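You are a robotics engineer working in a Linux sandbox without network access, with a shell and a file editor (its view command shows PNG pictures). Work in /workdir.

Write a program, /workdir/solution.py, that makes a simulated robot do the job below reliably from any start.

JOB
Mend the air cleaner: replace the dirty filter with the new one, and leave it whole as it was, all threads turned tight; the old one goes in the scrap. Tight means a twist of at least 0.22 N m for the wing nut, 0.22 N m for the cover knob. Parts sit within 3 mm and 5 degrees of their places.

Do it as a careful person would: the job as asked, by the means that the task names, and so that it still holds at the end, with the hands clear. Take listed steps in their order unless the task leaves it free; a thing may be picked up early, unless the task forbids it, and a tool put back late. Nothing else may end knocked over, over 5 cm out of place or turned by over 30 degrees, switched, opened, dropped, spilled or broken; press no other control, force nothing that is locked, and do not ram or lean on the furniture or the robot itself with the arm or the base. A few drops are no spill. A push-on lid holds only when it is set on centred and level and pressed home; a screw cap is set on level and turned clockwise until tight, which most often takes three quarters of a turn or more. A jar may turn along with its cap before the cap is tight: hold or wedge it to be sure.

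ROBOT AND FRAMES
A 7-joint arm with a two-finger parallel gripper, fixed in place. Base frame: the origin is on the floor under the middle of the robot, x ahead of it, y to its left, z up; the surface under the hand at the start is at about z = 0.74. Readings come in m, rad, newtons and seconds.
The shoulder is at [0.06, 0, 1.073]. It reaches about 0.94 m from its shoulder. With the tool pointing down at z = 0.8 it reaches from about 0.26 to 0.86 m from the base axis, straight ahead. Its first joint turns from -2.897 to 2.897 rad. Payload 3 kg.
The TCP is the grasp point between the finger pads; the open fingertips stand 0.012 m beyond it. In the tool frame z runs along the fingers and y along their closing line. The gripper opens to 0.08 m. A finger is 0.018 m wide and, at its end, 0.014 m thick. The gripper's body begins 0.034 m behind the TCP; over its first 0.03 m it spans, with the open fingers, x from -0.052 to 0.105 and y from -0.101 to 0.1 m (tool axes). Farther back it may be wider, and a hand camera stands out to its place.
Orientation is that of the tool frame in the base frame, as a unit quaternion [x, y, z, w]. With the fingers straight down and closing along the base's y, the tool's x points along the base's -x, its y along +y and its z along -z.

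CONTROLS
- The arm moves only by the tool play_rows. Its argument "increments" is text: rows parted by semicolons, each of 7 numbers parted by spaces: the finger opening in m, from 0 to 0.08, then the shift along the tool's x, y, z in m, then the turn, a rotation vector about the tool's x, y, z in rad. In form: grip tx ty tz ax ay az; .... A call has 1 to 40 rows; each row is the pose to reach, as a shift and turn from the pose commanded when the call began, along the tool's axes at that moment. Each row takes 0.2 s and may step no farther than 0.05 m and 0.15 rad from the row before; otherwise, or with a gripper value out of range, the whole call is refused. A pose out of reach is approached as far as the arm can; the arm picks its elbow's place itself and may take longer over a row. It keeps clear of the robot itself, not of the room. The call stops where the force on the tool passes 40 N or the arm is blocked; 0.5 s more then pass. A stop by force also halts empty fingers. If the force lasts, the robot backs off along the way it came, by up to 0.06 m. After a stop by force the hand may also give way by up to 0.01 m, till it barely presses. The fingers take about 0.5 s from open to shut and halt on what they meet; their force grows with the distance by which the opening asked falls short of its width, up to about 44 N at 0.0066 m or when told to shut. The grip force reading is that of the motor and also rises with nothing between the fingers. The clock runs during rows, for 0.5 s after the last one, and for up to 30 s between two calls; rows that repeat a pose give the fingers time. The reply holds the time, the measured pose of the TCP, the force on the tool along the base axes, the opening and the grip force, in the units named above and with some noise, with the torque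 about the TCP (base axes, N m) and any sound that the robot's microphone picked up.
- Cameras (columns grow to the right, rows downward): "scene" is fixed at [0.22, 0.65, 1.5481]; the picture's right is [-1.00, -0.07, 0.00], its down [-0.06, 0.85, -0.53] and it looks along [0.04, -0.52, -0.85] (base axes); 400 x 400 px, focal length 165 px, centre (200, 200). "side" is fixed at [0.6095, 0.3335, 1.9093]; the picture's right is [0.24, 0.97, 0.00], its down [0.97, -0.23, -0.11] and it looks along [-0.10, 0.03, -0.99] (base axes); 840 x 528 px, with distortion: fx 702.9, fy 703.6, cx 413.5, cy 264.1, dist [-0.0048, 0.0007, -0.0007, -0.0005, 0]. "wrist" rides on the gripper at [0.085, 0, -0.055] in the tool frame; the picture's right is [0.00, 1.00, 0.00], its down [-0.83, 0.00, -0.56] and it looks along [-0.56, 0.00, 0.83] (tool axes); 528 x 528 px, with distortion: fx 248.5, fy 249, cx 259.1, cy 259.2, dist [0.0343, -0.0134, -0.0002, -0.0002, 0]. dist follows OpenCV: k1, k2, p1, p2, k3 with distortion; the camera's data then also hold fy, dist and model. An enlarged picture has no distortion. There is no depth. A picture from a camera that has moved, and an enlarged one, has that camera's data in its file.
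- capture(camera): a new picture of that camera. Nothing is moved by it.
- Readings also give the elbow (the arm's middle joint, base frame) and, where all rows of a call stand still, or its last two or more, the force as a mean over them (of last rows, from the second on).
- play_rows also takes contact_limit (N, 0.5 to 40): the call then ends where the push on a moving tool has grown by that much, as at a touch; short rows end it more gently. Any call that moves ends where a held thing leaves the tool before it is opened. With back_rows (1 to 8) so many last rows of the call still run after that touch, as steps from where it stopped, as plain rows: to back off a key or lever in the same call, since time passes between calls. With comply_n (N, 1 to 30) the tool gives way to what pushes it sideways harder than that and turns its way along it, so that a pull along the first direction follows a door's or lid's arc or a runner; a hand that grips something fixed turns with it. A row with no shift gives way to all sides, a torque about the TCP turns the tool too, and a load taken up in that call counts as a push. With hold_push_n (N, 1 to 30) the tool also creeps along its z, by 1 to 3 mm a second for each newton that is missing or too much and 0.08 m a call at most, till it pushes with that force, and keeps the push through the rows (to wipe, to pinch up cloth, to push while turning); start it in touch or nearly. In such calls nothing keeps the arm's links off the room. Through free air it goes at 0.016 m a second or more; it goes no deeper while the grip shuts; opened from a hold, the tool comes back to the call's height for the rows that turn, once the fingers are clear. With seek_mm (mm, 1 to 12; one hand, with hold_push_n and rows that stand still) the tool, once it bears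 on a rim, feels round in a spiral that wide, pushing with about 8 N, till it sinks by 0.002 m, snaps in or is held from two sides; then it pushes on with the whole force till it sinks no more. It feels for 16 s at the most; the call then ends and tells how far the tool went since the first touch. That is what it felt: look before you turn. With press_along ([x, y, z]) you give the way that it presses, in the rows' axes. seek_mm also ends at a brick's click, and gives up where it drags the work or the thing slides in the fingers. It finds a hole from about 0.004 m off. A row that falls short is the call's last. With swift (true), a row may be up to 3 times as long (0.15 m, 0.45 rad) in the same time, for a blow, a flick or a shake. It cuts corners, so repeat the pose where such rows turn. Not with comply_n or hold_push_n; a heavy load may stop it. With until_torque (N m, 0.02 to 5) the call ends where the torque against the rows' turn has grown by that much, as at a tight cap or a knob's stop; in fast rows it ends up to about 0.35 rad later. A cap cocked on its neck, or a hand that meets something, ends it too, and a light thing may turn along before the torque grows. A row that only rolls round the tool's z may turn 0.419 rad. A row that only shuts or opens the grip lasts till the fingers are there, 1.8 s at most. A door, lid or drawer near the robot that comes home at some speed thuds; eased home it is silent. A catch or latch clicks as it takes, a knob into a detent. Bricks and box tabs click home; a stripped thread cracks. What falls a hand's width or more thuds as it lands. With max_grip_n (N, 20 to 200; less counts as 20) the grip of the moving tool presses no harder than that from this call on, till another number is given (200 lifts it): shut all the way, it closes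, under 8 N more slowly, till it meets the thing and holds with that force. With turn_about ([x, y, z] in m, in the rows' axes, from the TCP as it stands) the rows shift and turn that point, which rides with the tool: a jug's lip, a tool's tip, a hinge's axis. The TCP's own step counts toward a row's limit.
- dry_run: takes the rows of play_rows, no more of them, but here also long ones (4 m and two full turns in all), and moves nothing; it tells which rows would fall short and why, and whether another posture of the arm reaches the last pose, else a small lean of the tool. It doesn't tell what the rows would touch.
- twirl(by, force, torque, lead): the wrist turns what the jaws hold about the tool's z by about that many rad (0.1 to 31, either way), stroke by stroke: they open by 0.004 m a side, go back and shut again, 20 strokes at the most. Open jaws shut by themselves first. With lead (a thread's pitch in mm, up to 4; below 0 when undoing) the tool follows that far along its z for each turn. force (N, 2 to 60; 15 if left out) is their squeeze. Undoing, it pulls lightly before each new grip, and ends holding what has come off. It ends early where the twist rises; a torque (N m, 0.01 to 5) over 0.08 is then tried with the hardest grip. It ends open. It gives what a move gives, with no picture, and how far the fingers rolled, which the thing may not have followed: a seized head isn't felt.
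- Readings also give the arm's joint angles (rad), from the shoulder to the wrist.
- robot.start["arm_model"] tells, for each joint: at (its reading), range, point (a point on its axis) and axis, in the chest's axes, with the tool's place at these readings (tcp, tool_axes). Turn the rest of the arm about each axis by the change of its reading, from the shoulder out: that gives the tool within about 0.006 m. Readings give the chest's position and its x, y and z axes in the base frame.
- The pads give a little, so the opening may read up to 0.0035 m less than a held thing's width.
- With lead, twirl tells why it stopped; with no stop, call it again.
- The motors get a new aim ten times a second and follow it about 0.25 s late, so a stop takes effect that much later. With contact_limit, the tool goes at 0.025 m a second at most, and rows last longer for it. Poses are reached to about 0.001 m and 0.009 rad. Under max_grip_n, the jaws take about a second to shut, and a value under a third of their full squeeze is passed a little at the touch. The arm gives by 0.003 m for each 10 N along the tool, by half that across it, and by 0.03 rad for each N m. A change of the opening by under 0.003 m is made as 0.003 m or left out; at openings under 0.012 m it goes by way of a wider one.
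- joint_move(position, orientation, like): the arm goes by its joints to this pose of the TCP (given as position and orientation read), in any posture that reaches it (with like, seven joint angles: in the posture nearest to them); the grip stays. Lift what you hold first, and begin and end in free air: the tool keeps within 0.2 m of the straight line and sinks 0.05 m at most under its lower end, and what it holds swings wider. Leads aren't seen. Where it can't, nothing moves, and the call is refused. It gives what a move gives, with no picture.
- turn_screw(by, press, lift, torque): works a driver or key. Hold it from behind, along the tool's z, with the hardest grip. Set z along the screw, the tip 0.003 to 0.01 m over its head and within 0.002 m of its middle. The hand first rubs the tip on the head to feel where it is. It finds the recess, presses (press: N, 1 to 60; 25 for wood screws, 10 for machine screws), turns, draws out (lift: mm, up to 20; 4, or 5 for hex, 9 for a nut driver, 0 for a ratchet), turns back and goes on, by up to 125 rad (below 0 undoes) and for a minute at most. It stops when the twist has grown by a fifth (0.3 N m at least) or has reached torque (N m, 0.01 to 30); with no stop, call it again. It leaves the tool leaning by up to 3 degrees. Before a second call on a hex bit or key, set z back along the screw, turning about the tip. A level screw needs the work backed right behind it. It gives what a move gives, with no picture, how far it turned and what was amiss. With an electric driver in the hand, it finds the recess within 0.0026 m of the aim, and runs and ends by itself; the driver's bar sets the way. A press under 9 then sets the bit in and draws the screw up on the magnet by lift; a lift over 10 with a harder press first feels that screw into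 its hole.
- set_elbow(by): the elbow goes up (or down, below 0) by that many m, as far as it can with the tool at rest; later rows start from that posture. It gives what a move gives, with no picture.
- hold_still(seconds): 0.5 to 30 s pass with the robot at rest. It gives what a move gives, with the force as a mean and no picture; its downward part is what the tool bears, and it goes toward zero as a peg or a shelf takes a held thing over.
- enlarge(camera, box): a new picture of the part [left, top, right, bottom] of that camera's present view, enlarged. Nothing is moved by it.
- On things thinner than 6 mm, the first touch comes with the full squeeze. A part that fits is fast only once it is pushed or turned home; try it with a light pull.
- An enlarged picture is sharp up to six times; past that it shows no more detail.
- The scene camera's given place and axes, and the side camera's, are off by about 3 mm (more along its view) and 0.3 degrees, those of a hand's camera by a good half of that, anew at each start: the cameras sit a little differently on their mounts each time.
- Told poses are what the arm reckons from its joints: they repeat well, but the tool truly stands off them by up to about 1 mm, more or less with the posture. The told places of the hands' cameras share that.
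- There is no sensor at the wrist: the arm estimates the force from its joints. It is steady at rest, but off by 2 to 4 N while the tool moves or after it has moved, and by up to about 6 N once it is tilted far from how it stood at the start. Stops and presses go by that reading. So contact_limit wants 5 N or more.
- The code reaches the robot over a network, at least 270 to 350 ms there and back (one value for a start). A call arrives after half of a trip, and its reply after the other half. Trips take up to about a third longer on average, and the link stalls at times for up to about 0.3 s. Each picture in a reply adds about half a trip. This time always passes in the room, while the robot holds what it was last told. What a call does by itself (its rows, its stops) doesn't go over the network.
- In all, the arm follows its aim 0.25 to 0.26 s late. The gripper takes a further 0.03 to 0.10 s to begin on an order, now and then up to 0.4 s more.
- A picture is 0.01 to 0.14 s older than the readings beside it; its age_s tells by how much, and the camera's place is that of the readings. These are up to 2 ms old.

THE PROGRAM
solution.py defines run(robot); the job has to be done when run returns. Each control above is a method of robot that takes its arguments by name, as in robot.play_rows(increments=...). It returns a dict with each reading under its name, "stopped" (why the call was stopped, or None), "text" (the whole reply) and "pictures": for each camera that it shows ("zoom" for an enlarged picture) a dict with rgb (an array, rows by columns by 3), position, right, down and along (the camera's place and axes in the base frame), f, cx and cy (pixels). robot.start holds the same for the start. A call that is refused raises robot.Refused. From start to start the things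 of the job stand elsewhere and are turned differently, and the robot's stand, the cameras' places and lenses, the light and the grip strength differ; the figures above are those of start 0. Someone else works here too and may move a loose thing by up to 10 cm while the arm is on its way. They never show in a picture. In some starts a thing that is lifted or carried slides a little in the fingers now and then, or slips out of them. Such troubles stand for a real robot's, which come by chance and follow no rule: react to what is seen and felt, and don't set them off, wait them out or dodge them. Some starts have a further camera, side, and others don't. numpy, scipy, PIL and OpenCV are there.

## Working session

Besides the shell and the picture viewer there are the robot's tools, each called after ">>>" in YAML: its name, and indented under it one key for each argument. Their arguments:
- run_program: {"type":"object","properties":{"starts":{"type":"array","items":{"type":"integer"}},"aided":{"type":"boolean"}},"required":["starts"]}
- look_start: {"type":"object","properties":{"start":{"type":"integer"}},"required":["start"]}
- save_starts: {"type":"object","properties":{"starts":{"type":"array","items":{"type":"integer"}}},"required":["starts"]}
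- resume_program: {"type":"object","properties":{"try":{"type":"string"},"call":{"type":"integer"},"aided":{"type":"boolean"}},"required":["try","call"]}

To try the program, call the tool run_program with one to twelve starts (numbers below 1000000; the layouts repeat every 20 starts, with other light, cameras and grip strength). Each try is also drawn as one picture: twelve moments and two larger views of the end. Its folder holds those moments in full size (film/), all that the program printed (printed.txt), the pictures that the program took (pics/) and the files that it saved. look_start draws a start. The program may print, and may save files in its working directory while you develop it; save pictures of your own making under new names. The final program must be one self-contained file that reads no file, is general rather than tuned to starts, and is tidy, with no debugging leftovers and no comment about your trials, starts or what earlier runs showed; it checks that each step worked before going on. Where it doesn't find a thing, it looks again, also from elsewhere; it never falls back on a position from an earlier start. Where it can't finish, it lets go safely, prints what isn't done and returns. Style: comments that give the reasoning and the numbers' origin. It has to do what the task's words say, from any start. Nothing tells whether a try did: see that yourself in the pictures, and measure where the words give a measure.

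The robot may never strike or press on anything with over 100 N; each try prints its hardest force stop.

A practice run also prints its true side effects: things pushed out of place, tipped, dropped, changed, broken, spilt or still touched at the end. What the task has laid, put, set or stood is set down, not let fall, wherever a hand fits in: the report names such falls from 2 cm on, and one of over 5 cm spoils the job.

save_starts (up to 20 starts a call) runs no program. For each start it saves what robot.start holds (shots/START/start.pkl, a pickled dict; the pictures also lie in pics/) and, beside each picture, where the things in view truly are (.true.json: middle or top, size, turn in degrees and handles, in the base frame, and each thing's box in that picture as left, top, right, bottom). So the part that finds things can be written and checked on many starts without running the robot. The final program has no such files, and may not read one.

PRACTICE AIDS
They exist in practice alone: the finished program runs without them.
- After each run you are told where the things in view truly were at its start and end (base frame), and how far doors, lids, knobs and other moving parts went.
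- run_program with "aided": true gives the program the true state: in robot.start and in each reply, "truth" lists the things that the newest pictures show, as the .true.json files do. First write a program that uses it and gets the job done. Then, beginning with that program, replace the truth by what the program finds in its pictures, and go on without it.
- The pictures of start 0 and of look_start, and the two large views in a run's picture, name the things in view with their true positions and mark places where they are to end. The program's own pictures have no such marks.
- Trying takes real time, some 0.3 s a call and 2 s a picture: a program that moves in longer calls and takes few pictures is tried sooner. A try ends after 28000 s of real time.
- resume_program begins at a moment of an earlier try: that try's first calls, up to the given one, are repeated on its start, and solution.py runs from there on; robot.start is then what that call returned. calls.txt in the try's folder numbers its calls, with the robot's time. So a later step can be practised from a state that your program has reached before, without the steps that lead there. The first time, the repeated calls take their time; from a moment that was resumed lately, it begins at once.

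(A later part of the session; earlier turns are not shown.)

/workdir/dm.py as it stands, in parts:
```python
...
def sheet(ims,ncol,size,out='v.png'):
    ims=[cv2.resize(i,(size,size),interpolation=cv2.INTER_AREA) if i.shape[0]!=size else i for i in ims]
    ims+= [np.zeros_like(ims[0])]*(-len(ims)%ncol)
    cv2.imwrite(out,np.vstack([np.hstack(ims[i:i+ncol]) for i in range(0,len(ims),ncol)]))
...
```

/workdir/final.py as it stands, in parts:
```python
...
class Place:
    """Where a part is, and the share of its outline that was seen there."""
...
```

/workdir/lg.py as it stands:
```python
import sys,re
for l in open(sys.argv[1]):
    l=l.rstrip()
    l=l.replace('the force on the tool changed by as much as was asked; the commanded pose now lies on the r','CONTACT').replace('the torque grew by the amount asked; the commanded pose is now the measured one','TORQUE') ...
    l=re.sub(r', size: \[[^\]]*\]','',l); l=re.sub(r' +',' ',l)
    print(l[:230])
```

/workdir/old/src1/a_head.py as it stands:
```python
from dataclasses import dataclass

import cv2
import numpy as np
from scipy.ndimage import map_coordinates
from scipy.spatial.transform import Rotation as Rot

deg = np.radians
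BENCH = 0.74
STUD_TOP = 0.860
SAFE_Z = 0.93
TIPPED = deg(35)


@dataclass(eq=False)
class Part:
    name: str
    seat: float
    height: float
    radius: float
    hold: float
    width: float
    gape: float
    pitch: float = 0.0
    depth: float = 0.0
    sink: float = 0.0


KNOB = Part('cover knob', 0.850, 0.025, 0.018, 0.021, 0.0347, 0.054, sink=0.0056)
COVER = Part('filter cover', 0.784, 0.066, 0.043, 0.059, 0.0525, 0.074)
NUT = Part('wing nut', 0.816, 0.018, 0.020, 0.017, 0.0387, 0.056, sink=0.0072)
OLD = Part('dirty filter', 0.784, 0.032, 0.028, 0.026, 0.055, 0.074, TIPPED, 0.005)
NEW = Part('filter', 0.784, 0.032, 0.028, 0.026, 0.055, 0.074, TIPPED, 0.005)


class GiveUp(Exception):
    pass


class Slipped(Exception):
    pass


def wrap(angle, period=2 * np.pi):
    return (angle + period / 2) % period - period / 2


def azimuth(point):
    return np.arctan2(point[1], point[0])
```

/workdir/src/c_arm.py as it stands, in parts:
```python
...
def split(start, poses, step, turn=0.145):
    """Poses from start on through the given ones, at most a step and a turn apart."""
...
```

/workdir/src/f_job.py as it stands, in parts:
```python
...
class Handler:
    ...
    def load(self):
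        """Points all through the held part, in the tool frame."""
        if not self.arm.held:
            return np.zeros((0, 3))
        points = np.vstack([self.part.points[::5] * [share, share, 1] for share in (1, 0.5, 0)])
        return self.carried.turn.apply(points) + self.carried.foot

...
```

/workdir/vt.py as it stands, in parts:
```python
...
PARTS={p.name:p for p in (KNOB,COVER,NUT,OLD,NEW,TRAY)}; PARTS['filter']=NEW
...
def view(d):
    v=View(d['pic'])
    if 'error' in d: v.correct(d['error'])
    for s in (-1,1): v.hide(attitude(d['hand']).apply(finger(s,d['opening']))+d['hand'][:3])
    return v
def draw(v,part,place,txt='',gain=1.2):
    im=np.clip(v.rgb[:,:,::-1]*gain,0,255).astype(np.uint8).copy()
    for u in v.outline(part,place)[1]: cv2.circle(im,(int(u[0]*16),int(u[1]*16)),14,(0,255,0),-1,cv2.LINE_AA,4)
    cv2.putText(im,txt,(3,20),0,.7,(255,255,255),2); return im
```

```bash
cd /workdir && grep -n -A16 "STEP take_off dirty" runs/027_start34/printed.txt | head -22 | cut -d- -f2- | python3 lg.py /dev/stdin; grep -v "^  " runs/027_start22/printed.txt | grep -v "^FIT" | cut -c1-170 | sed -n 3,70p; cat > dv.py <<'E'
from vt import *
ncol,size=int(sys.argv[1]),int(sys.argv[2]); ims=[]
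for f in sys.argv[3:]:
    d=pickle.load(open(f,'rb')); v=view(d); name=f.split('_start')[1][:-4][:16]
    if 'foot' in d: ims.append(draw(v,PARTS[d['part']],Place(d['foot'],Rot.from_quat(d['quat'])),'%s %.2f'%(name,d['score'])))
    else: im=v.rgb[:,:,::-1].copy(); cv2.putText(im,name,(3,20),0,.7,(255,255,255),2); ims.append(im)
sheet(ims,ncol,size)
E
ls runs/027_start22/ | grep -v -e knob -e nut -e cover | tr '\n' ' '
```

```text
159:STEP take_off dirty filter 358.3
CHOSE [0.475 0.618 0.814] [150. 35. 0.] room 0.000
 365.9 [0.4748 0.6179 0.8591] [194.3 35. 0. ] -> [0.4752, 0.6183, 0.8592] F [0.8, 0.1, 1.6] Tz 0.09 g 0.0558 0.1
 367.2 [0.475 0.618 0.8591] [194.3 35.1 -0. ] -> [0.4753, 0.6179, 0.859] F [0.9, 0.2, 0.9] Tz 0.11 g 0.0738 0.0
FIT 26 dirty filter 1 score 0.92 [0.4777 0.6187 0.7837] tilt 0.5 ERR [ 0.9 -0.3 -0.8] truetilt 0 yaw 0
 368.7 [0.4752 0.618 0.8488] [194.3 35. 0. ] -> [0.475, 0.6181, 0.849] F [1.2, 0.6, 0.5] Tz 0.14 g 0.0738 0.0
 371.3 [0.4752 0.618 0.8138] [194.3 35. 0. ] {cl: 5} -> [0.4753, 0.6174, 0.8142] F [-0.3, 1.1, 0.6] Tz -0.01 g 0.0738 0.1
 373.0 [0.4752 0.618 0.8138] [194.3 35. 0. ] {mg: 200} -> [0.4754, 0.6174, 0.8142] F [-0.4, 1.2, 0.6] Tz 0.0 g 0.0551 37.5
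FIT 28 dirty filter 7 score 0.78 [0.4778 0.6182 0.7835] tilt 0.7 ERR [ 0. 0.2 -1. ] truetilt 0 yaw 0
INHAND [-15.8 -0.2 26.7] [35.7 0.2]
DRY would fall short: row 24, 25, 26, 27, 28, 29, 30, 31 (row 24: the arm is stretched; short by 0.009 m and 0.052 rad; no clear posture reaches the last
NOREACH [0.635 0.457 0.777] [74. 30. 0.]
DRY would fall short: row 36, 37, 38, 39 (row 36: the arm is stretched; short by 0.0 m and 0.14 rad; no clear posture reaches the last pose from here; it
NOREACH [0.635 0.457 0.777] [74. 30. 0.]
DRY would fall short: row 19, 20, 21, 22, 23, 24, 25, 26, 27, 28, 29, 30, 31, 32, 33, 34, 35, 36 (row 19: the arm is stretched; short by 0.007 m and 0.087
NOREACH [0.636 0.456 0.777] [-1. 30. 0.]
DRY would fall short: row 21, 22 (row 21: the arm is stretched; short by 0.002 m and 0.087 rad; no clear posture reaches the last pose from here; it does
-
212:STEP take_off dirty filter 397.1
Not done: toppled
CAL [0.5745 0.1001 0.8501] [ 0.4 -0.9  0.2 -2.5  1.   0.6]
STEP take_off cover knob 34.1
INHAND [-1.1  0.3 21.1] [-0.3 -0.3]
CHOSE [0.407 0.165 0.761] [201.  -0.   0.] room 0.037
INHAND [-2.3  0.4 21.6] [ 0.9 -0.4]
STEP take_off filter cover 171.9
CHOSE [0.574 0.1   0.843] [0. 0. 0.] room 0.016
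INHAND [-0.3  0.5 58.6] [ 0.3 -0.3]
CHOSE [0.43  0.324 0.799] [0. 0. 0.] room 0.068
INHAND [-0.4  0.5 58.6] [ 0.3 -0.4]
STEP take_off wing nut 201.8
INHAND [ 0.2  0.3 16.4] [-1.3 -0.7]
CHOSE [0.422 0.024 0.756] [-4. -1.  0.] room 0.025
INHAND [-0.5  0.2 16.8] [-0.1  0. ]
STEP take_off dirty filter 362.1
CHOSE [0.572 0.102 0.814] [150.  35.   0.] room 0.000
INHAND [-14.9   0.3  26.6] [35.7 -0.1]
CHOSE [ 0.572 -0.125  0.777] [30. 30.  0.] room 0.007
INHAND [-15.4   0.2  27. ] [35.3  0.1]
STEP put_on new filter 392.1
STEP find new filter 392.1
CHOSE [0.584 0.257 0.768] [150.  35.   0.] room 0.022
INHAND [-13.1   0.1  26.7] [35.8  0.2]
INHAND [-12.6  -0.   26.7] [35.4  0.5]
STEP put_on wing nut 428.7
STEP find wing nut 428.7
CHOSE [0.424 0.024 0.754] [-4.  0.  0.] room 0.024
INHAND [ 0.6  0.1 16.1] [-1.   0.4]
INHAND [ 0.8  0.2 16. ] [-1.4 -0.2]
SEEK e the first touch: [-0.0001, 0.0, 0.0] | chest position: [0.0001, -0.0, 1.0731] | chest axes: [[1.0, 0.0, 0.0], [0.0, 1.0, 0.0], [0.0, 0.0, 1.0]] | stopped in row 3:
TWIST True [-0.1, 0.52, 0.69]
STEP put_on filter cover 623.9
STEP find filter cover 623.9
CHOSE [0.433 0.326 0.798] [0. 0. 0.] room 0.068
INHAND [ 0.1  0.  58.6] [0.1 0.2]
INHAND [-0.1  0.1 58.5] [0.2 0.1]
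STEP put_on cover knob 658.5
STEP find cover knob 658.5
CHOSE [0.409 0.166 0.759] [0. 0. 0.] room 0.068
cover knob: the fingers did not get it
STEP recover cover knob 675.5
STEP find cover knob 676.7
STEP put_on cover knob 682.4
STEP find cover knob 682.4
CHOSE [0.454 0.127 0.759] [-15.   0.   0.] room 0.025
INHAND [-0.5  0.2 20.8] [ 1.3 -0.1]
INHAND [-0.2  0.2 20.7] [0.5 0.2]
TWIST True [0.0, 0.57, 0.23, 0.38, 0.46, 0.76]
STEP find dirty filter 824.4
The air cleaner is mended.
calls.txt d002_wide.pkl d004_wide.pkl d005_wide.pkl d006_new-filter.pkl d007_scrap-tray.pkl d026_dirty-filter.pkl d027_wide.pkl d028_dirty-filter.pkl d029_wide.pkl d030_dirty-filter.pkl d031_dirty-filter.pkl d032_wide.pkl d033_new-filter.pkl d034_scrap-tray.pkl d035_new-filter.pkl d036_new-filter.pkl d037_new-filter.pkl d038_new-filter.pkl d039_wide.pkl d047_wide.pkl d053_wide.pkl d056_wide.pkl d059_wide.pkl d067_wide.pkl d068_dirty-filter.pkl film film.png pics printed.txt solution.py 
```

```bash
cd /workdir && python3 dv.py 4 390 runs/027_start34/d0{29,30,31,37}*.pkl runs/027_start22/d*tray*.pkl runs/027_start22/d03[0-4]_wide.pkl runs/026_start34/d035_wide.pkl
```

```text
(no output)
```

View /workdir/v.png

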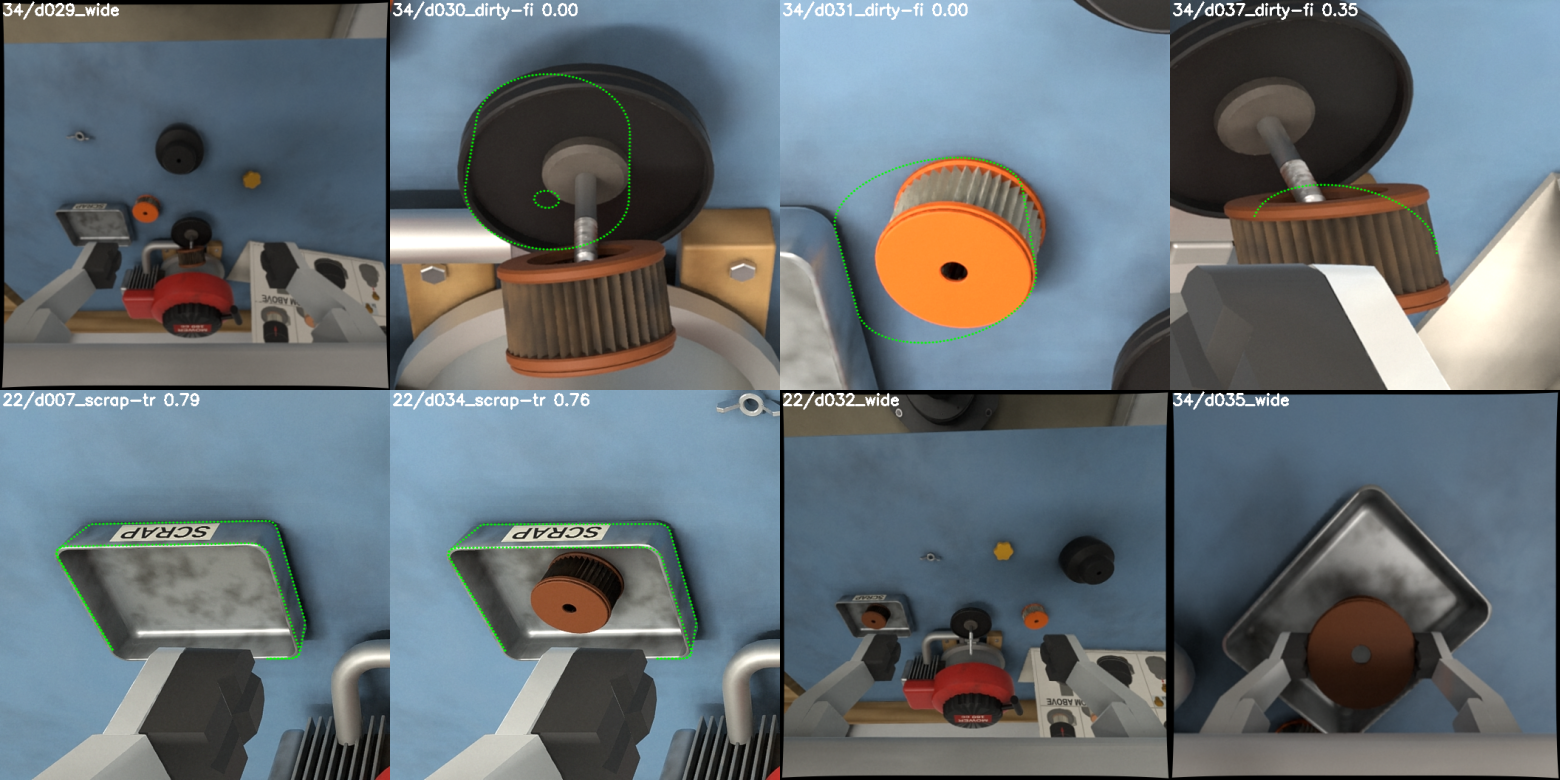

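```bash
cd /workdir && sed -n 176,196p runs/027_start34/printed.txt | grep -v -e DRY -e NOREACH | python3 lg.py /dev/stdin;  grep -A14 "STEP find cover knob 658" runs/027_start22/printed.txt | python3 lg.py /dev/stdin; grep -B5 -A6 "^SEEK" runs/027_start22/printed.txt | python3 lg.py /dev/stdin
```

```text
CHOSE [0.635 0.456 0.779] [135. 25. 0.] room 0.007
 380.3 [0.6349 0.4559 0.7994] [179.3 25. 0. ] -> [0.4753, 0.6177, 0.8982] F [0.7, 0.9, -1.2] Tz -0.03 g 0.0 29.5
dirty filter: it slipped in the fingers
STEP recover dirty filter 380.3
 381.8 [0.4755 0.6176 0.8982] [194.1 35.1 -0.1] -> [0.4753, 0.6177, 0.8982] F [0.7, 0.9, -1.3] Tz -0.03 g 0.074 0.0
STEP find dirty filter 381.8
 388.1 [0.313 0.4579 1.02 ] [44.3 0. 0. ] -> [0.3133, 0.4575, 1.0204] F [-0.2, 1.6, -0.3] Tz 0.05 g 0.074 0.1
 389.3 [0.3131 0.4578 1.0202] [44.3 0. 0. ] -> [0.3133, 0.4575, 1.0203] F [-0.2, 1.6, -0.4] Tz 0.05 g 0.08 0.0
FIT 30 dirty filter 1 score 0.00 [0.4745 0.5985 0.7818] tilt 2.4 ERR [ -4. -22.9 -44.3] truetilt 46 yaw 0
FIT 31 dirty filter 2 score 0.00 [0.5139 0.5125 0.7388] tilt 0.4 ERR [ 34.9 -108.6 -87.2] truetilt 46 yaw 0
FIT 31 dirty filter 24 score 0.00 [0.4905 0.4973 0.7673] tilt 91.6 ERR [ 24.4 -115.1 -74.7] truetilt 46 yaw 0
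FIT 31 dirty filter 52 score 0.00 [0.4685 0.4784 0.8027] tilt 85.4 ERR [ 0.1 -131.3 -37.6] truetilt 46 yaw 0
FIT 32 dirty filter 2 score 0.00 [0.4258 0.8154 0.7394] tilt 1.3 ERR [-53.5 194.2 -86.6] truetilt 46 yaw 0
FIT 32 dirty filter 24 score 0.00 [0.4368 0.7946 0.7644] tilt 77.1 ERR [-54.6 182.3 -73.7] truetilt 46 yaw 0
FIT 32 dirty filter 52 score 0.00 [0.4169 0.7492 0.8036] tilt 76.9 ERR [-74.5 136.8 -34.4] truetilt 46 yaw 0
FIT 33 dirty filter 2 score 0.00 [0.7001 0.4306 0.7393] tilt 3.0 ERR [ 221.9 -190.7 -86.7] truetilt 46 yaw 0
FIT 33 dirty filter 24 score 0.00 [0.7678 0.4383 0.7715] tilt 101.6 ERR [ 283.1 -196.8 -73.1] truetilt 46 yaw 0
FIT 33 dirty filter 52 score 0.00 [0.588 0.4032 0.8205] tilt 2.6 ERR [ 109. -217.1 -5.5] truetilt 46 yaw 0
FIT 34 dirty filter 2 score 0.00 [0.8411 0.3116 0.7399] tilt 1.1 ERR [ 362. -309.2 -86.1] truetilt 46 yaw 0
FIT 34 dirty filter 24 score 0.00 [0.8777 0.3168 0.768 ] tilt 90.5 ERR [ 383.8 -300.1 -73.7] truetilt 46 yaw 0
STEP find cover knob 658.5
 663.0 [0.3445 0.1063 1.02 ] [-1.5 0. 0. ] -> [0.3445, 0.1057, 1.0201] F [-0.5, -0.2, -1.9] Tz -0.12 g 0.0737 0.0
 664.2 [0.3445 0.1061 1.02 ] [-1.4 -0. 0. ] -> [0.3446, 0.1057, 1.0202] F [-0.5, -0.2, -2.0] Tz -0.12 g 0.0796 0.1
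FIT 54 cover knob 4 score 0.89 [0.4088 0.1657 0.7381] tilt 1.0 ERR [ 1.9 0.9 -1.9] truetilt 0 yaw 0
CHOSE [0.409 0.166 0.759] [0. 0. 0.] room 0.068
 669.7 [0.409 0.166 0.8041] [-1.5 0. 0. ] -> [0.4086, 0.1658, 0.8042] F [0.4, -0.1, 0.0] Tz -0.01 g 0.0537 0.1
FIT 55 cover knob 4 score 0.83 [0.4079 0.165 0.7394] tilt 0.5 ERR [ 0.8 -0. -0.6] truetilt 0 yaw 0
 671.4 [0.4077 0.165 0.7954] [-1.5 0. 0. ] -> [0.4072, 0.1646, 0.7953] F [-1.4, -1.7, -0.4] Tz -0.08 g 0.0537 0.0
 674.0 [0.4077 0.165 0.7604] [-1.5 0. 0. ] {cl: 5} -> [0.4077, 0.1649, 0.7602] F [-0.9, -0.7, 1.2] Tz -0.03 g 0.0537 0.0
 675.5 [0.4077 0.165 0.7604] [-1.5 0. 0. ] {mg: 200} -> [0.4077, 0.1649, 0.7602] F [0.0, -0.2, 0.6] Tz -0.03 g 0.0 21.0
cover knob: the fingers did not get it
STEP recover cover knob 675.5
 676.7 [0.4077 0.165 0.7604] [-1.5 0. 0. ] -> [0.4077, 0.1649, 0.7602] F [0.0, -0.2, 0.6] Tz -0.04 g 0.0541 0.0
STEP find cover knob 676.7
 681.1 [0.3445 0.1063 1.02 ] [-1.5 0. 0. ] -> [0.3442, 0.1062, 1.02] F [-0.5, 0.0, -1.2] Tz -0.08 g 0.0541 0.1
FIT 43 wing nut 7 score 0.80 [0.5738 0.0999 0.868 ] tilt 1.1 ERR [-1.1 0.1 -0. ] truetilt 1 yaw 1
INHAND [ 0.8 0.2 16. ] [-1.4 -0.2]
 456.6 [0.5751 0.1005 0.88 ] [43.5 0. 0. ] -> [0.5751, 0.1006, 0.8802] F [-1.8, 0.7, -1.6] Tz 0.03 g 0.0387 26.7
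 459.8 [0.5751 0.1005 0.8352] [43.5 0. 0. ] {cl: 5} -> [0.5754, 0.1013, 0.8429] F [-2.1, -1.3, -2.2] Tz -0.08 g 0.0387 26.9 row 12: CONTACT
 465.7 [0.5751 0.1005 0.8429] [43.4 -0. 0. ] {hold_push_n: 8, seek_mm: 4} -> [0.5752, 0.1003, 0.8401] F [-1.1, -0.1, -0.1] Tz -0.07 g 0.0387 26.8 row 3: it sank and bears again, or is held from two sides; the commanded pose is now
SEEK e the first touch: [-0.0001, 0.0, 0.0] | chest position: [0.0001, -0.0, 1.0731] | chest axes: [[1.0, 0.0, 0.0], [0.0, 1.0, 0.0], [0.0, 0.0, 1.0]] | row 3: it sank and bears again, or is held from two sides; the commanded pose
 467.1 [0.5752 0.1003 0.8352] [43.5 0. 0. ] {cl: 5} -> [0.5752, 0.1002, 0.8401] F [-1.8, 0.0, -0.7] Tz -0.03 g 0.0387 27.4 row 2: CONTACTo
 468.1 [0.5752 0.1003 0.8391] [43.2 -0.4 0.2] -> [0.5752, 0.1002, 0.8401] F [-2.7, -0.1, 1.9] Tz -0.04 g 0.0387 27.0
 471.1 [0.575 0.0994 0.8391] [-36.8 -0.4 0. ] -> [0.5753, 0.0998, 0.8399] F [-2.3, 0.0, 2.8] Tz -0.03 g 0.0387 27.2
 472.5 [0.575 0.0994 0.8441] [-36.8 -0.4 0. ] {cl: 5} -> [0.5753, 0.0998, 0.8399] F [-1.6, 0.5, -0.4] Tz -0.02 g 0.0387 26.5 row 2: CONTACTo
 473.5 [0.575 0.0994 0.8391] [-36.8 -0.4 0. ] -> [0.5753, 0.0998, 0.8399] F [-1.5, 0.6, -0.1] Tz -0.02 g 0.0387 27.5
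 474.8 [0.575 0.0994 0.8391] [-36.8 -0.4 0. ] -> [0.5752, 0.0999, 0.8386] F [-0.6, -0.9, -0.4] Tz -0.09 g 0.0557 0.1
```

```bash
cd /workdir && ls && cat mk.sh && cat src/a_head.py src/b_parts.py src/c_arm.py
```

```text
__pycache__
base.py
camerr.pkl
cat.py
col.py
dm.py
dv.py
final.py
lg.py
m_side.png
m_wrist.png
mk.sh
mont.py
old
pics
runs
scale.py
shots
solution.py
src
start0
t1.txt
t2.py
t2.txt
t_match.py
t_start.py
t_tray.py
t_x.py
tools.py
topview.py
tune.py
tune2.py
tune3.py
v.png
v2.png
vis.py
vt.py
cd /workdir; cat src/[a-f]_*.py > final.py; cat final.py src/z_dbg.py "$@" > solution.py; python3 -m py_compile solution.py && wc -l final.py
"""Changes the filter of an engine's air cleaner.

The cover knob, the cover, the wing nut and the dirty filter come off the stud in turn. The
dirty filter goes in the scrap tray, and the cleaner is built up again with the new one.
Parts are found by their colours and then placed exactly by fitting their outlines to enlarged
wrist pictures. Every move onto a part or a seat ends by touch, and every step is checked by
touch or sight and tried again if it failed.

Lengths are in m and angles in rad unless noted.
"""
from dataclasses import dataclass

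import cv2
import numpy as np
from numpy.lib.stride_tricks import sliding_window_view
from scipy.ndimage import map_coordinates
from scipy.spatial.transform import Rotation as Rot

deg = np.radians
UP = np.array([0.0, 0.0, 1.0])

# Heights over the floor, and places in the cleaner's frame, measured on the engine.
BENCH = 0.740
STUD_TOP = 0.860
ENGINE_TOP = 0.905
SHROUD_AHEAD = 0.175    # from the stud to the middle of the engine's red shroud
TRAY_LEFT = -0.225      # the scrap tray stands beside the cleaner; it is looked for from there
TRAY_FLOOR = 0.744


class Trouble(Exception):
    """A step did not work; it may be tried again."""


class GiveUp(Exception):
    """The job cannot be finished."""


def wrap(angle, period=2 * np.pi):
    return (angle + period / 2) % period - period / 2


def azimuth(point):
    return np.arctan2(point[1], point[0])


def apart(a, b):
    """The distance of two points as seen from above."""
    return np.hypot(a[0] - b[0], a[1] - b[1])


# ---------------------------------------------------------------------------------------------
# The parts. A shape is a list of convex solids and a list of upward faces whose edges show
# inside the outline. They are given in mm, as measured in enlarged pictures, with the origin
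# in the middle of the part's foot and z along its hole.

def ring(radius, z, x=0.0, y=0.0):
    angle = np.linspace(0, 2 * np.pi, 48, endpoint=False)
    return np.c_[x + radius * np.cos(angle), y + radius * np.sin(angle), np.full(48, z)] / 1000


def lathe(*profile, x=0.0, y=0.0):
    return np.vstack([ring(radius, z, x, y) for radius, z in profile])


def knob_shape():
    def disc(radius, **centre):
        return lathe((radius - 1.5, 12.7), (radius, 14.2), (radius, 23.5), (radius - 1.5, 25), **centre)
    lobes = [disc(5.6, x=12.5 * np.cos(angle), y=12.5 * np.sin(angle)) for angle in deg(np.arange(0, 360, 60))]
    return [lathe((9, 0), (9, 12.7)), disc(15.6)] + lobes, []


def cover_shape():
    solids = [lathe((43.5, 0), (43.2, 31), (41.3, 37.7), (27, 45)), lathe((27, 45), (24.5, 65.5), (24, 66))]
    return solids, [ring(41.3, 37.7), ring(24, 66), ring(3.5, 66)]


def filter_shape():
    return [lathe((28, 0.7), (28, 31))], [ring(4.25, 32.5)]


def nut_shape():
    def wing(side, corners):
        return np.array([[x, side * y, z] for y, z in corners for x in (-1.6, 1.6)]) / 1000
    edge = [(6.6, 8.5), (15, 18), (19.7, 16.6), (19.7, 11.1), (11.1, 2.4), (6.6, 1.2)]
    solids = [lathe((7.6, 0), (7.6, 9)), wing(1, edge), wing(-1, edge)]
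    return solids, [ring(7.5, 9), ring(5, 9)] + [wing(side, edge[i:i + 2]) for side in (-1, 1) for i in (0, 1)]


def tray_shape(a=60, b=75, r=10, h=30, t=4, w=3):
    def rim(inset, z):
        return np.vstack([ring(r - inset, z, x, y)[::3] for x in (r - a, a - r) for y in (r - b, b - r)])
    return [np.vstack([rim(t, 0), rim(0, h)])], [rim(0, h)]


@dataclass(eq=False)
class Part:
    name: str
    shape: tuple
    colour: tuple           # ranges of hue (degrees), saturation and value; None for bare metal
    layers: tuple           # how much brightness, redness and greenness tell its edges
    spins: tuple = (0,)     # the turns about its axis (degrees) that give different outlines
    tilts: tuple = ()       # the tilts (degrees) at which it may lie when toppled
    rolls: tuple = (0,)     # and its turns about its axis then
    seat: float = 0.0       # the height of its foot in the assembled cleaner
    hold: float = 0.0       # how far over its foot the fingers take it
    width: float = 0.0      # the opening that is read when it is held there
    gape: float = 0.0       # the opening that passes it with about 0.01 m to spare on each side
    pitch: float = 0.0      # how far the hand has to be tipped to take it off its seat
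    depth: float = 0.0      # how far beyond the TCP its axis then crosses the fingers
    thread: float = 0.0     # how far it rises on its thread before it is free

    def __post_init__(self):
        self.points = np.vstack(self.shape[0])
        self.height = self.points[:, 2].max()
        self.radius = np.hypot(*self.points[:, :2].T).max()


RED = (-12, 9), (0.4, 1), (0.2, 1)
KNOB = Part('cover knob', knob_shape(), ((31, 55), (0.52, 1), (0.35, 1)), (0, 1, 3), range(0, 60, 15), (65, 90), (0, 30),
            seat=0.850, hold=0.021, width=0.0347, gape=0.054, thread=0.0056)
COVER = Part('filter cover', cover_shape(), ((-180, 180), (0, 0.25), (0, 0.27)), (1, 1, 0), (0,), (90, 120),
             seat=0.784, hold=0.059, width=0.0525, gape=0.074)
NUT = Part('wing nut', nut_shape(), None, (1, 1.5, 0), range(0, 180, 6), (90, 115), (-18, 0, 18),
           seat=0.816, hold=0.017, width=0.0387, gape=0.056, thread=0.0072)
# The filter sits so low that a level hand would strike the shroud; tipped, it stays clear.
FILTER = dict(tilts=(90,), seat=0.784, hold=0.026, width=0.055, gape=0.074, pitch=deg(35), depth=0.005)
OLD = Part('dirty filter', filter_shape(), ((10, 29), (0.4, 0.7), (0.2, 0.62)), (0.3, 2, 0), **FILTER)
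NEW = Part('new filter', filter_shape(), ((10, 29), (0.7, 1), (0.4, 1)), (0.3, 2, 0), **FILTER)
TRAY = Part('scrap tray', tray_shape(), ((-180, 180), (0, 0.25), (0.27, 1)), (1, 2, 0), range(0, 180, 6))


@dataclass
class Place:
    """Where a part is, and the share of its outline that was seen there."""
    foot: np.ndarray
    turn: Rot
    score: float = 0.0

    @property
    def axis(self):
        return self.turn.apply(UP)

    @property
    def tilt(self):
        return np.arccos(np.clip(self.axis[2], -1, 1))

    @property
    def yaw(self):
        """The yaw of a hand that closes along the part's y, as the wings of the nut lie."""
        return azimuth(self.turn.apply([0, 1, 0])) - np.pi / 2

    def points(self, part):
        return self.turn.apply(part.points) + self.foot

    def middle(self, part):
        return self.foot + self.axis * part.height / 2


def standing(part, foot):
    """The ways in which a part may stand upright at a point."""
    return [Place(np.array(foot, float), Rot.from_euler('z', deg(spin))) for spin in part.spins]


def resting(part, point, turn):
    """A part that rests, turned so, on a surface, with its middle over this point of it."""
    middle = turn.apply(UP) * part.height / 2
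    return Place(point - np.r_[middle[:2], turn.apply(part.points)[:, 2].min()], turn)


# ---------------------------------------------------------------------------------------------
# The arm. A pose is [x, y, z, yaw, pitch, lean] of the TCP. With all angles zero the fingers
# point down and close along the base's y. Pitch tips the hand about its closing line, camera
# side down when negative; lean tips it sideways. Yaw is not wrapped, as the wrist cannot wrap.

FINGERS_DOWN = Rot.from_quat([0, 1, 0, 0])
OPEN = 0.08


def attitude(pose):
    return Rot.from_euler('ZYX', [pose[3], pose[4], -pose[5]]) * FINGERS_DOWN


def hand_pose(point, yaw, pitch=0.0, lean=0.0, depth=0.0):
    """The pose that has the point this far beyond the TCP."""
    pose = np.r_[point, yaw, pitch, lean]
    pose[:3] -= attitude(pose).apply([0, 0, depth])
    return pose


def raised(pose, by):
    return pose + [0, 0, by, 0, 0, 0]


def to_base(pose, points):
    return attitude(pose).apply(points) + pose[:3]


def to_tool(pose, points):
    return attitude(pose).inv().apply(points - pose[:3])


def split(start, poses, step, turn=0.145):
    """Poses from start on through the given ones, at most a step and a turn apart."""
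    rows = []
    for pose in poses:
        change = pose - start
        count = int(np.ceil(max(np.linalg.norm(change[:3]) / step, np.linalg.norm(change[3:]) / turn, 1)))
        rows += [start + change * k / count for k in range(1, count + 1)]
        start = pose
    return rows


def finger(side, opening):
    """Corners in the tool frame that enclose a finger, as the wrist camera sees it."""
    sections = (0.0105, -0.001, 0.0135), (0.0105, 0.016, 0.0135), (0.012, -0.001, -0.034), (0.016, 0.035, -0.034)
    return np.array([[x, side * (opening / 2 + y), z] for half, y, z in sections for x in (-half, half)])


def hand_points(opening):
    """Points all through the fingers, the gripper's body, the camera and the wrist, in the tool frame."""
    boxes = [((-0.009, 0.009), (side * opening / 2, side * (opening / 2 + 0.018)), (-0.034, 0.012)) for side in (-1, 1)]
    boxes += [((-0.052, 0.052), (-0.101, 0.101), (-0.10, -0.034)),
              ((0.052, 0.105), (-0.035, 0.035), (-0.08, -0.034)),
              ((-0.05, 0.05), (-0.05, 0.05), (-0.25, -0.10))]
    grids = [np.meshgrid(*[np.linspace(a, b, 2 + int(abs(b - a) / 0.015)) for a, b in box]) for box in boxes]
    return np.vstack([np.stack(grid, -1).reshape(-1, 3) for grid in grids])


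class Arm:
    """Plays rows, and keeps track of the commanded pose, from which the rows count."""

    def __init__(self, robot):
        self.robot = robot
        self.reading = robot.start
        # The wrist's range is centred 45 degrees left of the arm's direction; that unwraps the yaw.
        self.pose = np.r_[0, 0, 0, azimuth(robot.start['position']) + deg(45), 0, 0]
        self.pose = self.measured()
        self.grip = OPEN
        self.held = None    # the opening at which a part is held

    def measured(self):
        yaw, pitch, lean = (Rot.from_quat(self.reading['orientation']) * FINGERS_DOWN.inv()).as_euler('ZYX')
        return np.r_[self.reading['position'], self.pose[3] + wrap(yaw - self.pose[3]), pitch, -lean]

    def text(self, rows):
        lines, last = [], np.zeros(3)
        for row in rows:
            turn = (attitude(self.pose).inv() * attitude(row)).as_rotvec()
            if np.linalg.norm(turn - last) > np.pi:     # past half a turn, go on the long way round
                turn *= 1 - 2 * np.pi / np.linalg.norm(turn)
            lines.append(' '.join('%.5f' % value for value in (self.grip, *to_tool(self.pose, row[:3]), *turn)))
            last = turn
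        return ';'.join(lines)

    def play(self, increments, goal, **options):
        """One call of play_rows. Returns why it stopped early, if it did."""
        self.reading = self.robot.play_rows(increments=increments, **options)
        stopped = self.reading['stopped']
        start, self.pose = self.pose, goal
        way = goal - start
        if stopped and "row's line" in stopped and way[:3].any():
            self.pose = start + way * np.dot(self.measured()[:3] - start[:3], way[:3]) / np.dot(way[:3], way[:3])
        elif stopped:
            self.pose = self.measured()
        if self.held and abs(self.reading['opening'] - self.held) > 0.004:
            # The fingers have closed further: in the air, or on the part where it is thinner.
            self.reading = self.robot.hold_still(seconds=1.5)
            self.held = self.reading['opening'] if self.reading['opening'] > 0.001 else None
            raise Trouble('it slipped in the fingers')
        return stopped

    def move(self, *poses, grip=None, step=0.04, **options):
        """Moves through the poses. Returns why it stopped early, if it did."""
        if grip is not None:
            self.grip = grip
        rows = split(self.pose, poses or [self.pose], step, 0.4 if options.get('swift') else 0.145)
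        for first in range(0, len(rows), 40):
            chunk = rows[first:first + 40]
            stopped = self.play(self.text(chunk), chunk[-1], **options)
            if stopped and 'left the tool' in stopped:
                # The opening shows that nothing was lost (a pushed wing loses touch, too): go on.
                nearest = np.argmin(np.linalg.norm((np.array(chunk) - self.pose) * [1, 1, 1, 0.1, 0.1, 0.1], axis=1))
                return self.move(*rows[min(first + nearest + 1, len(rows) - 1):], step=step, **options)
            if stopped:
                return stopped
        return None

    def go(self, *poses, **options):
        """A move through free air, which has to arrive."""
        stopped = self.move(*poses, **options)
        error = self.measured() - self.pose
        if stopped or np.linalg.norm(error[:3]) > 0.004 or np.abs(error[3:]).max() > 0.05:
            self.pose = self.measured()
            raise Trouble('the hand did not arrive (%s)' % (stopped or 'out of reach'))
        # Sums of many steps drift, and single readings show the joints' friction: blend the two.
        self.pose = self.pose + 0.4 * error

    def feel(self, pose):
        """Moves slowly till it touches, with the least force that can be told. Did it touch?"""
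        return bool(self.move(pose, step=0.004, contact_limit=5))

    def lower(self, pose, beyond=0.0, slack=0.002):
        """Feels its way down to the pose, and beyond. Did it get there?

        An early touch is tried twice, as the force reading alone may wander that much."""
        for _ in range(2):
            self.feel(raised(pose, -beyond))
            if self.pose[2] < pose[2] + slack:
                return True
        return False

    def roll(self, by, grip, **options):
        """Turns the level hand about its axis, after a row that sets the grip."""
        self.grip = grip
        count = int(np.ceil(abs(by) / 0.35))
        rows = ['%.5f 0 0 0 0 0 %.5f' % (grip, -by * k / max(count, 1)) for k in range(count + 1)]
        return self.play(';'.join(rows), self.pose + [0, 0, 0, by, 0, 0], **options)

    def can_follow(self, way):
        rows = way[::-int(np.ceil(len(way) / 40))][::-1]
        try:
            return self.robot.dry_run(increments=self.text(rows))['text'].startswith('every row is in reach')
        except self.robot.Refused:
            return False

    def shut_on(self, width, force=200, slack=0.002):
        """Shuts the fingers. Is something of this width between them?"""
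        self.move(grip=0.0, max_grip_n=force)
        if abs(self.reading['opening'] - width) < slack:
            self.held = self.reading['opening']
        return self.held is not None

    def release(self, opening):
        self.held = None
        self.move(grip=opening)


@dataclass
class Block:
    """An obstacle that stands on the bench: a rectangle, grown by a radius, up to a height."""
    centre: np.ndarray
    top: float
    radius: float = 0.0
    half: tuple = (0.0, 0.0)
    yaw: float = 0.0

    def aside(self, points):
        local = Rot.from_euler('z', -self.yaw).apply(points - self.centre)[:, :2]
        return np.linalg.norm(np.maximum(np.abs(local) - self.half, 0), axis=1) - self.radius


def clearance(points, blocks):
    return min(np.maximum(block.aside(points), points[:, 2] - block.top).min() for block in blocks)


def rise_needed(points, blocks, floor):
    """How far the points must rise to be over the floor, and 0.008 m over blocks within 0.012 m."""
    rises = [np.max(block.top + 0.008 - points[block.aside(points) < 0.012, 2], initial=0) for block in blocks]
    return max(floor - points[:, 2].min(), *rises)
```

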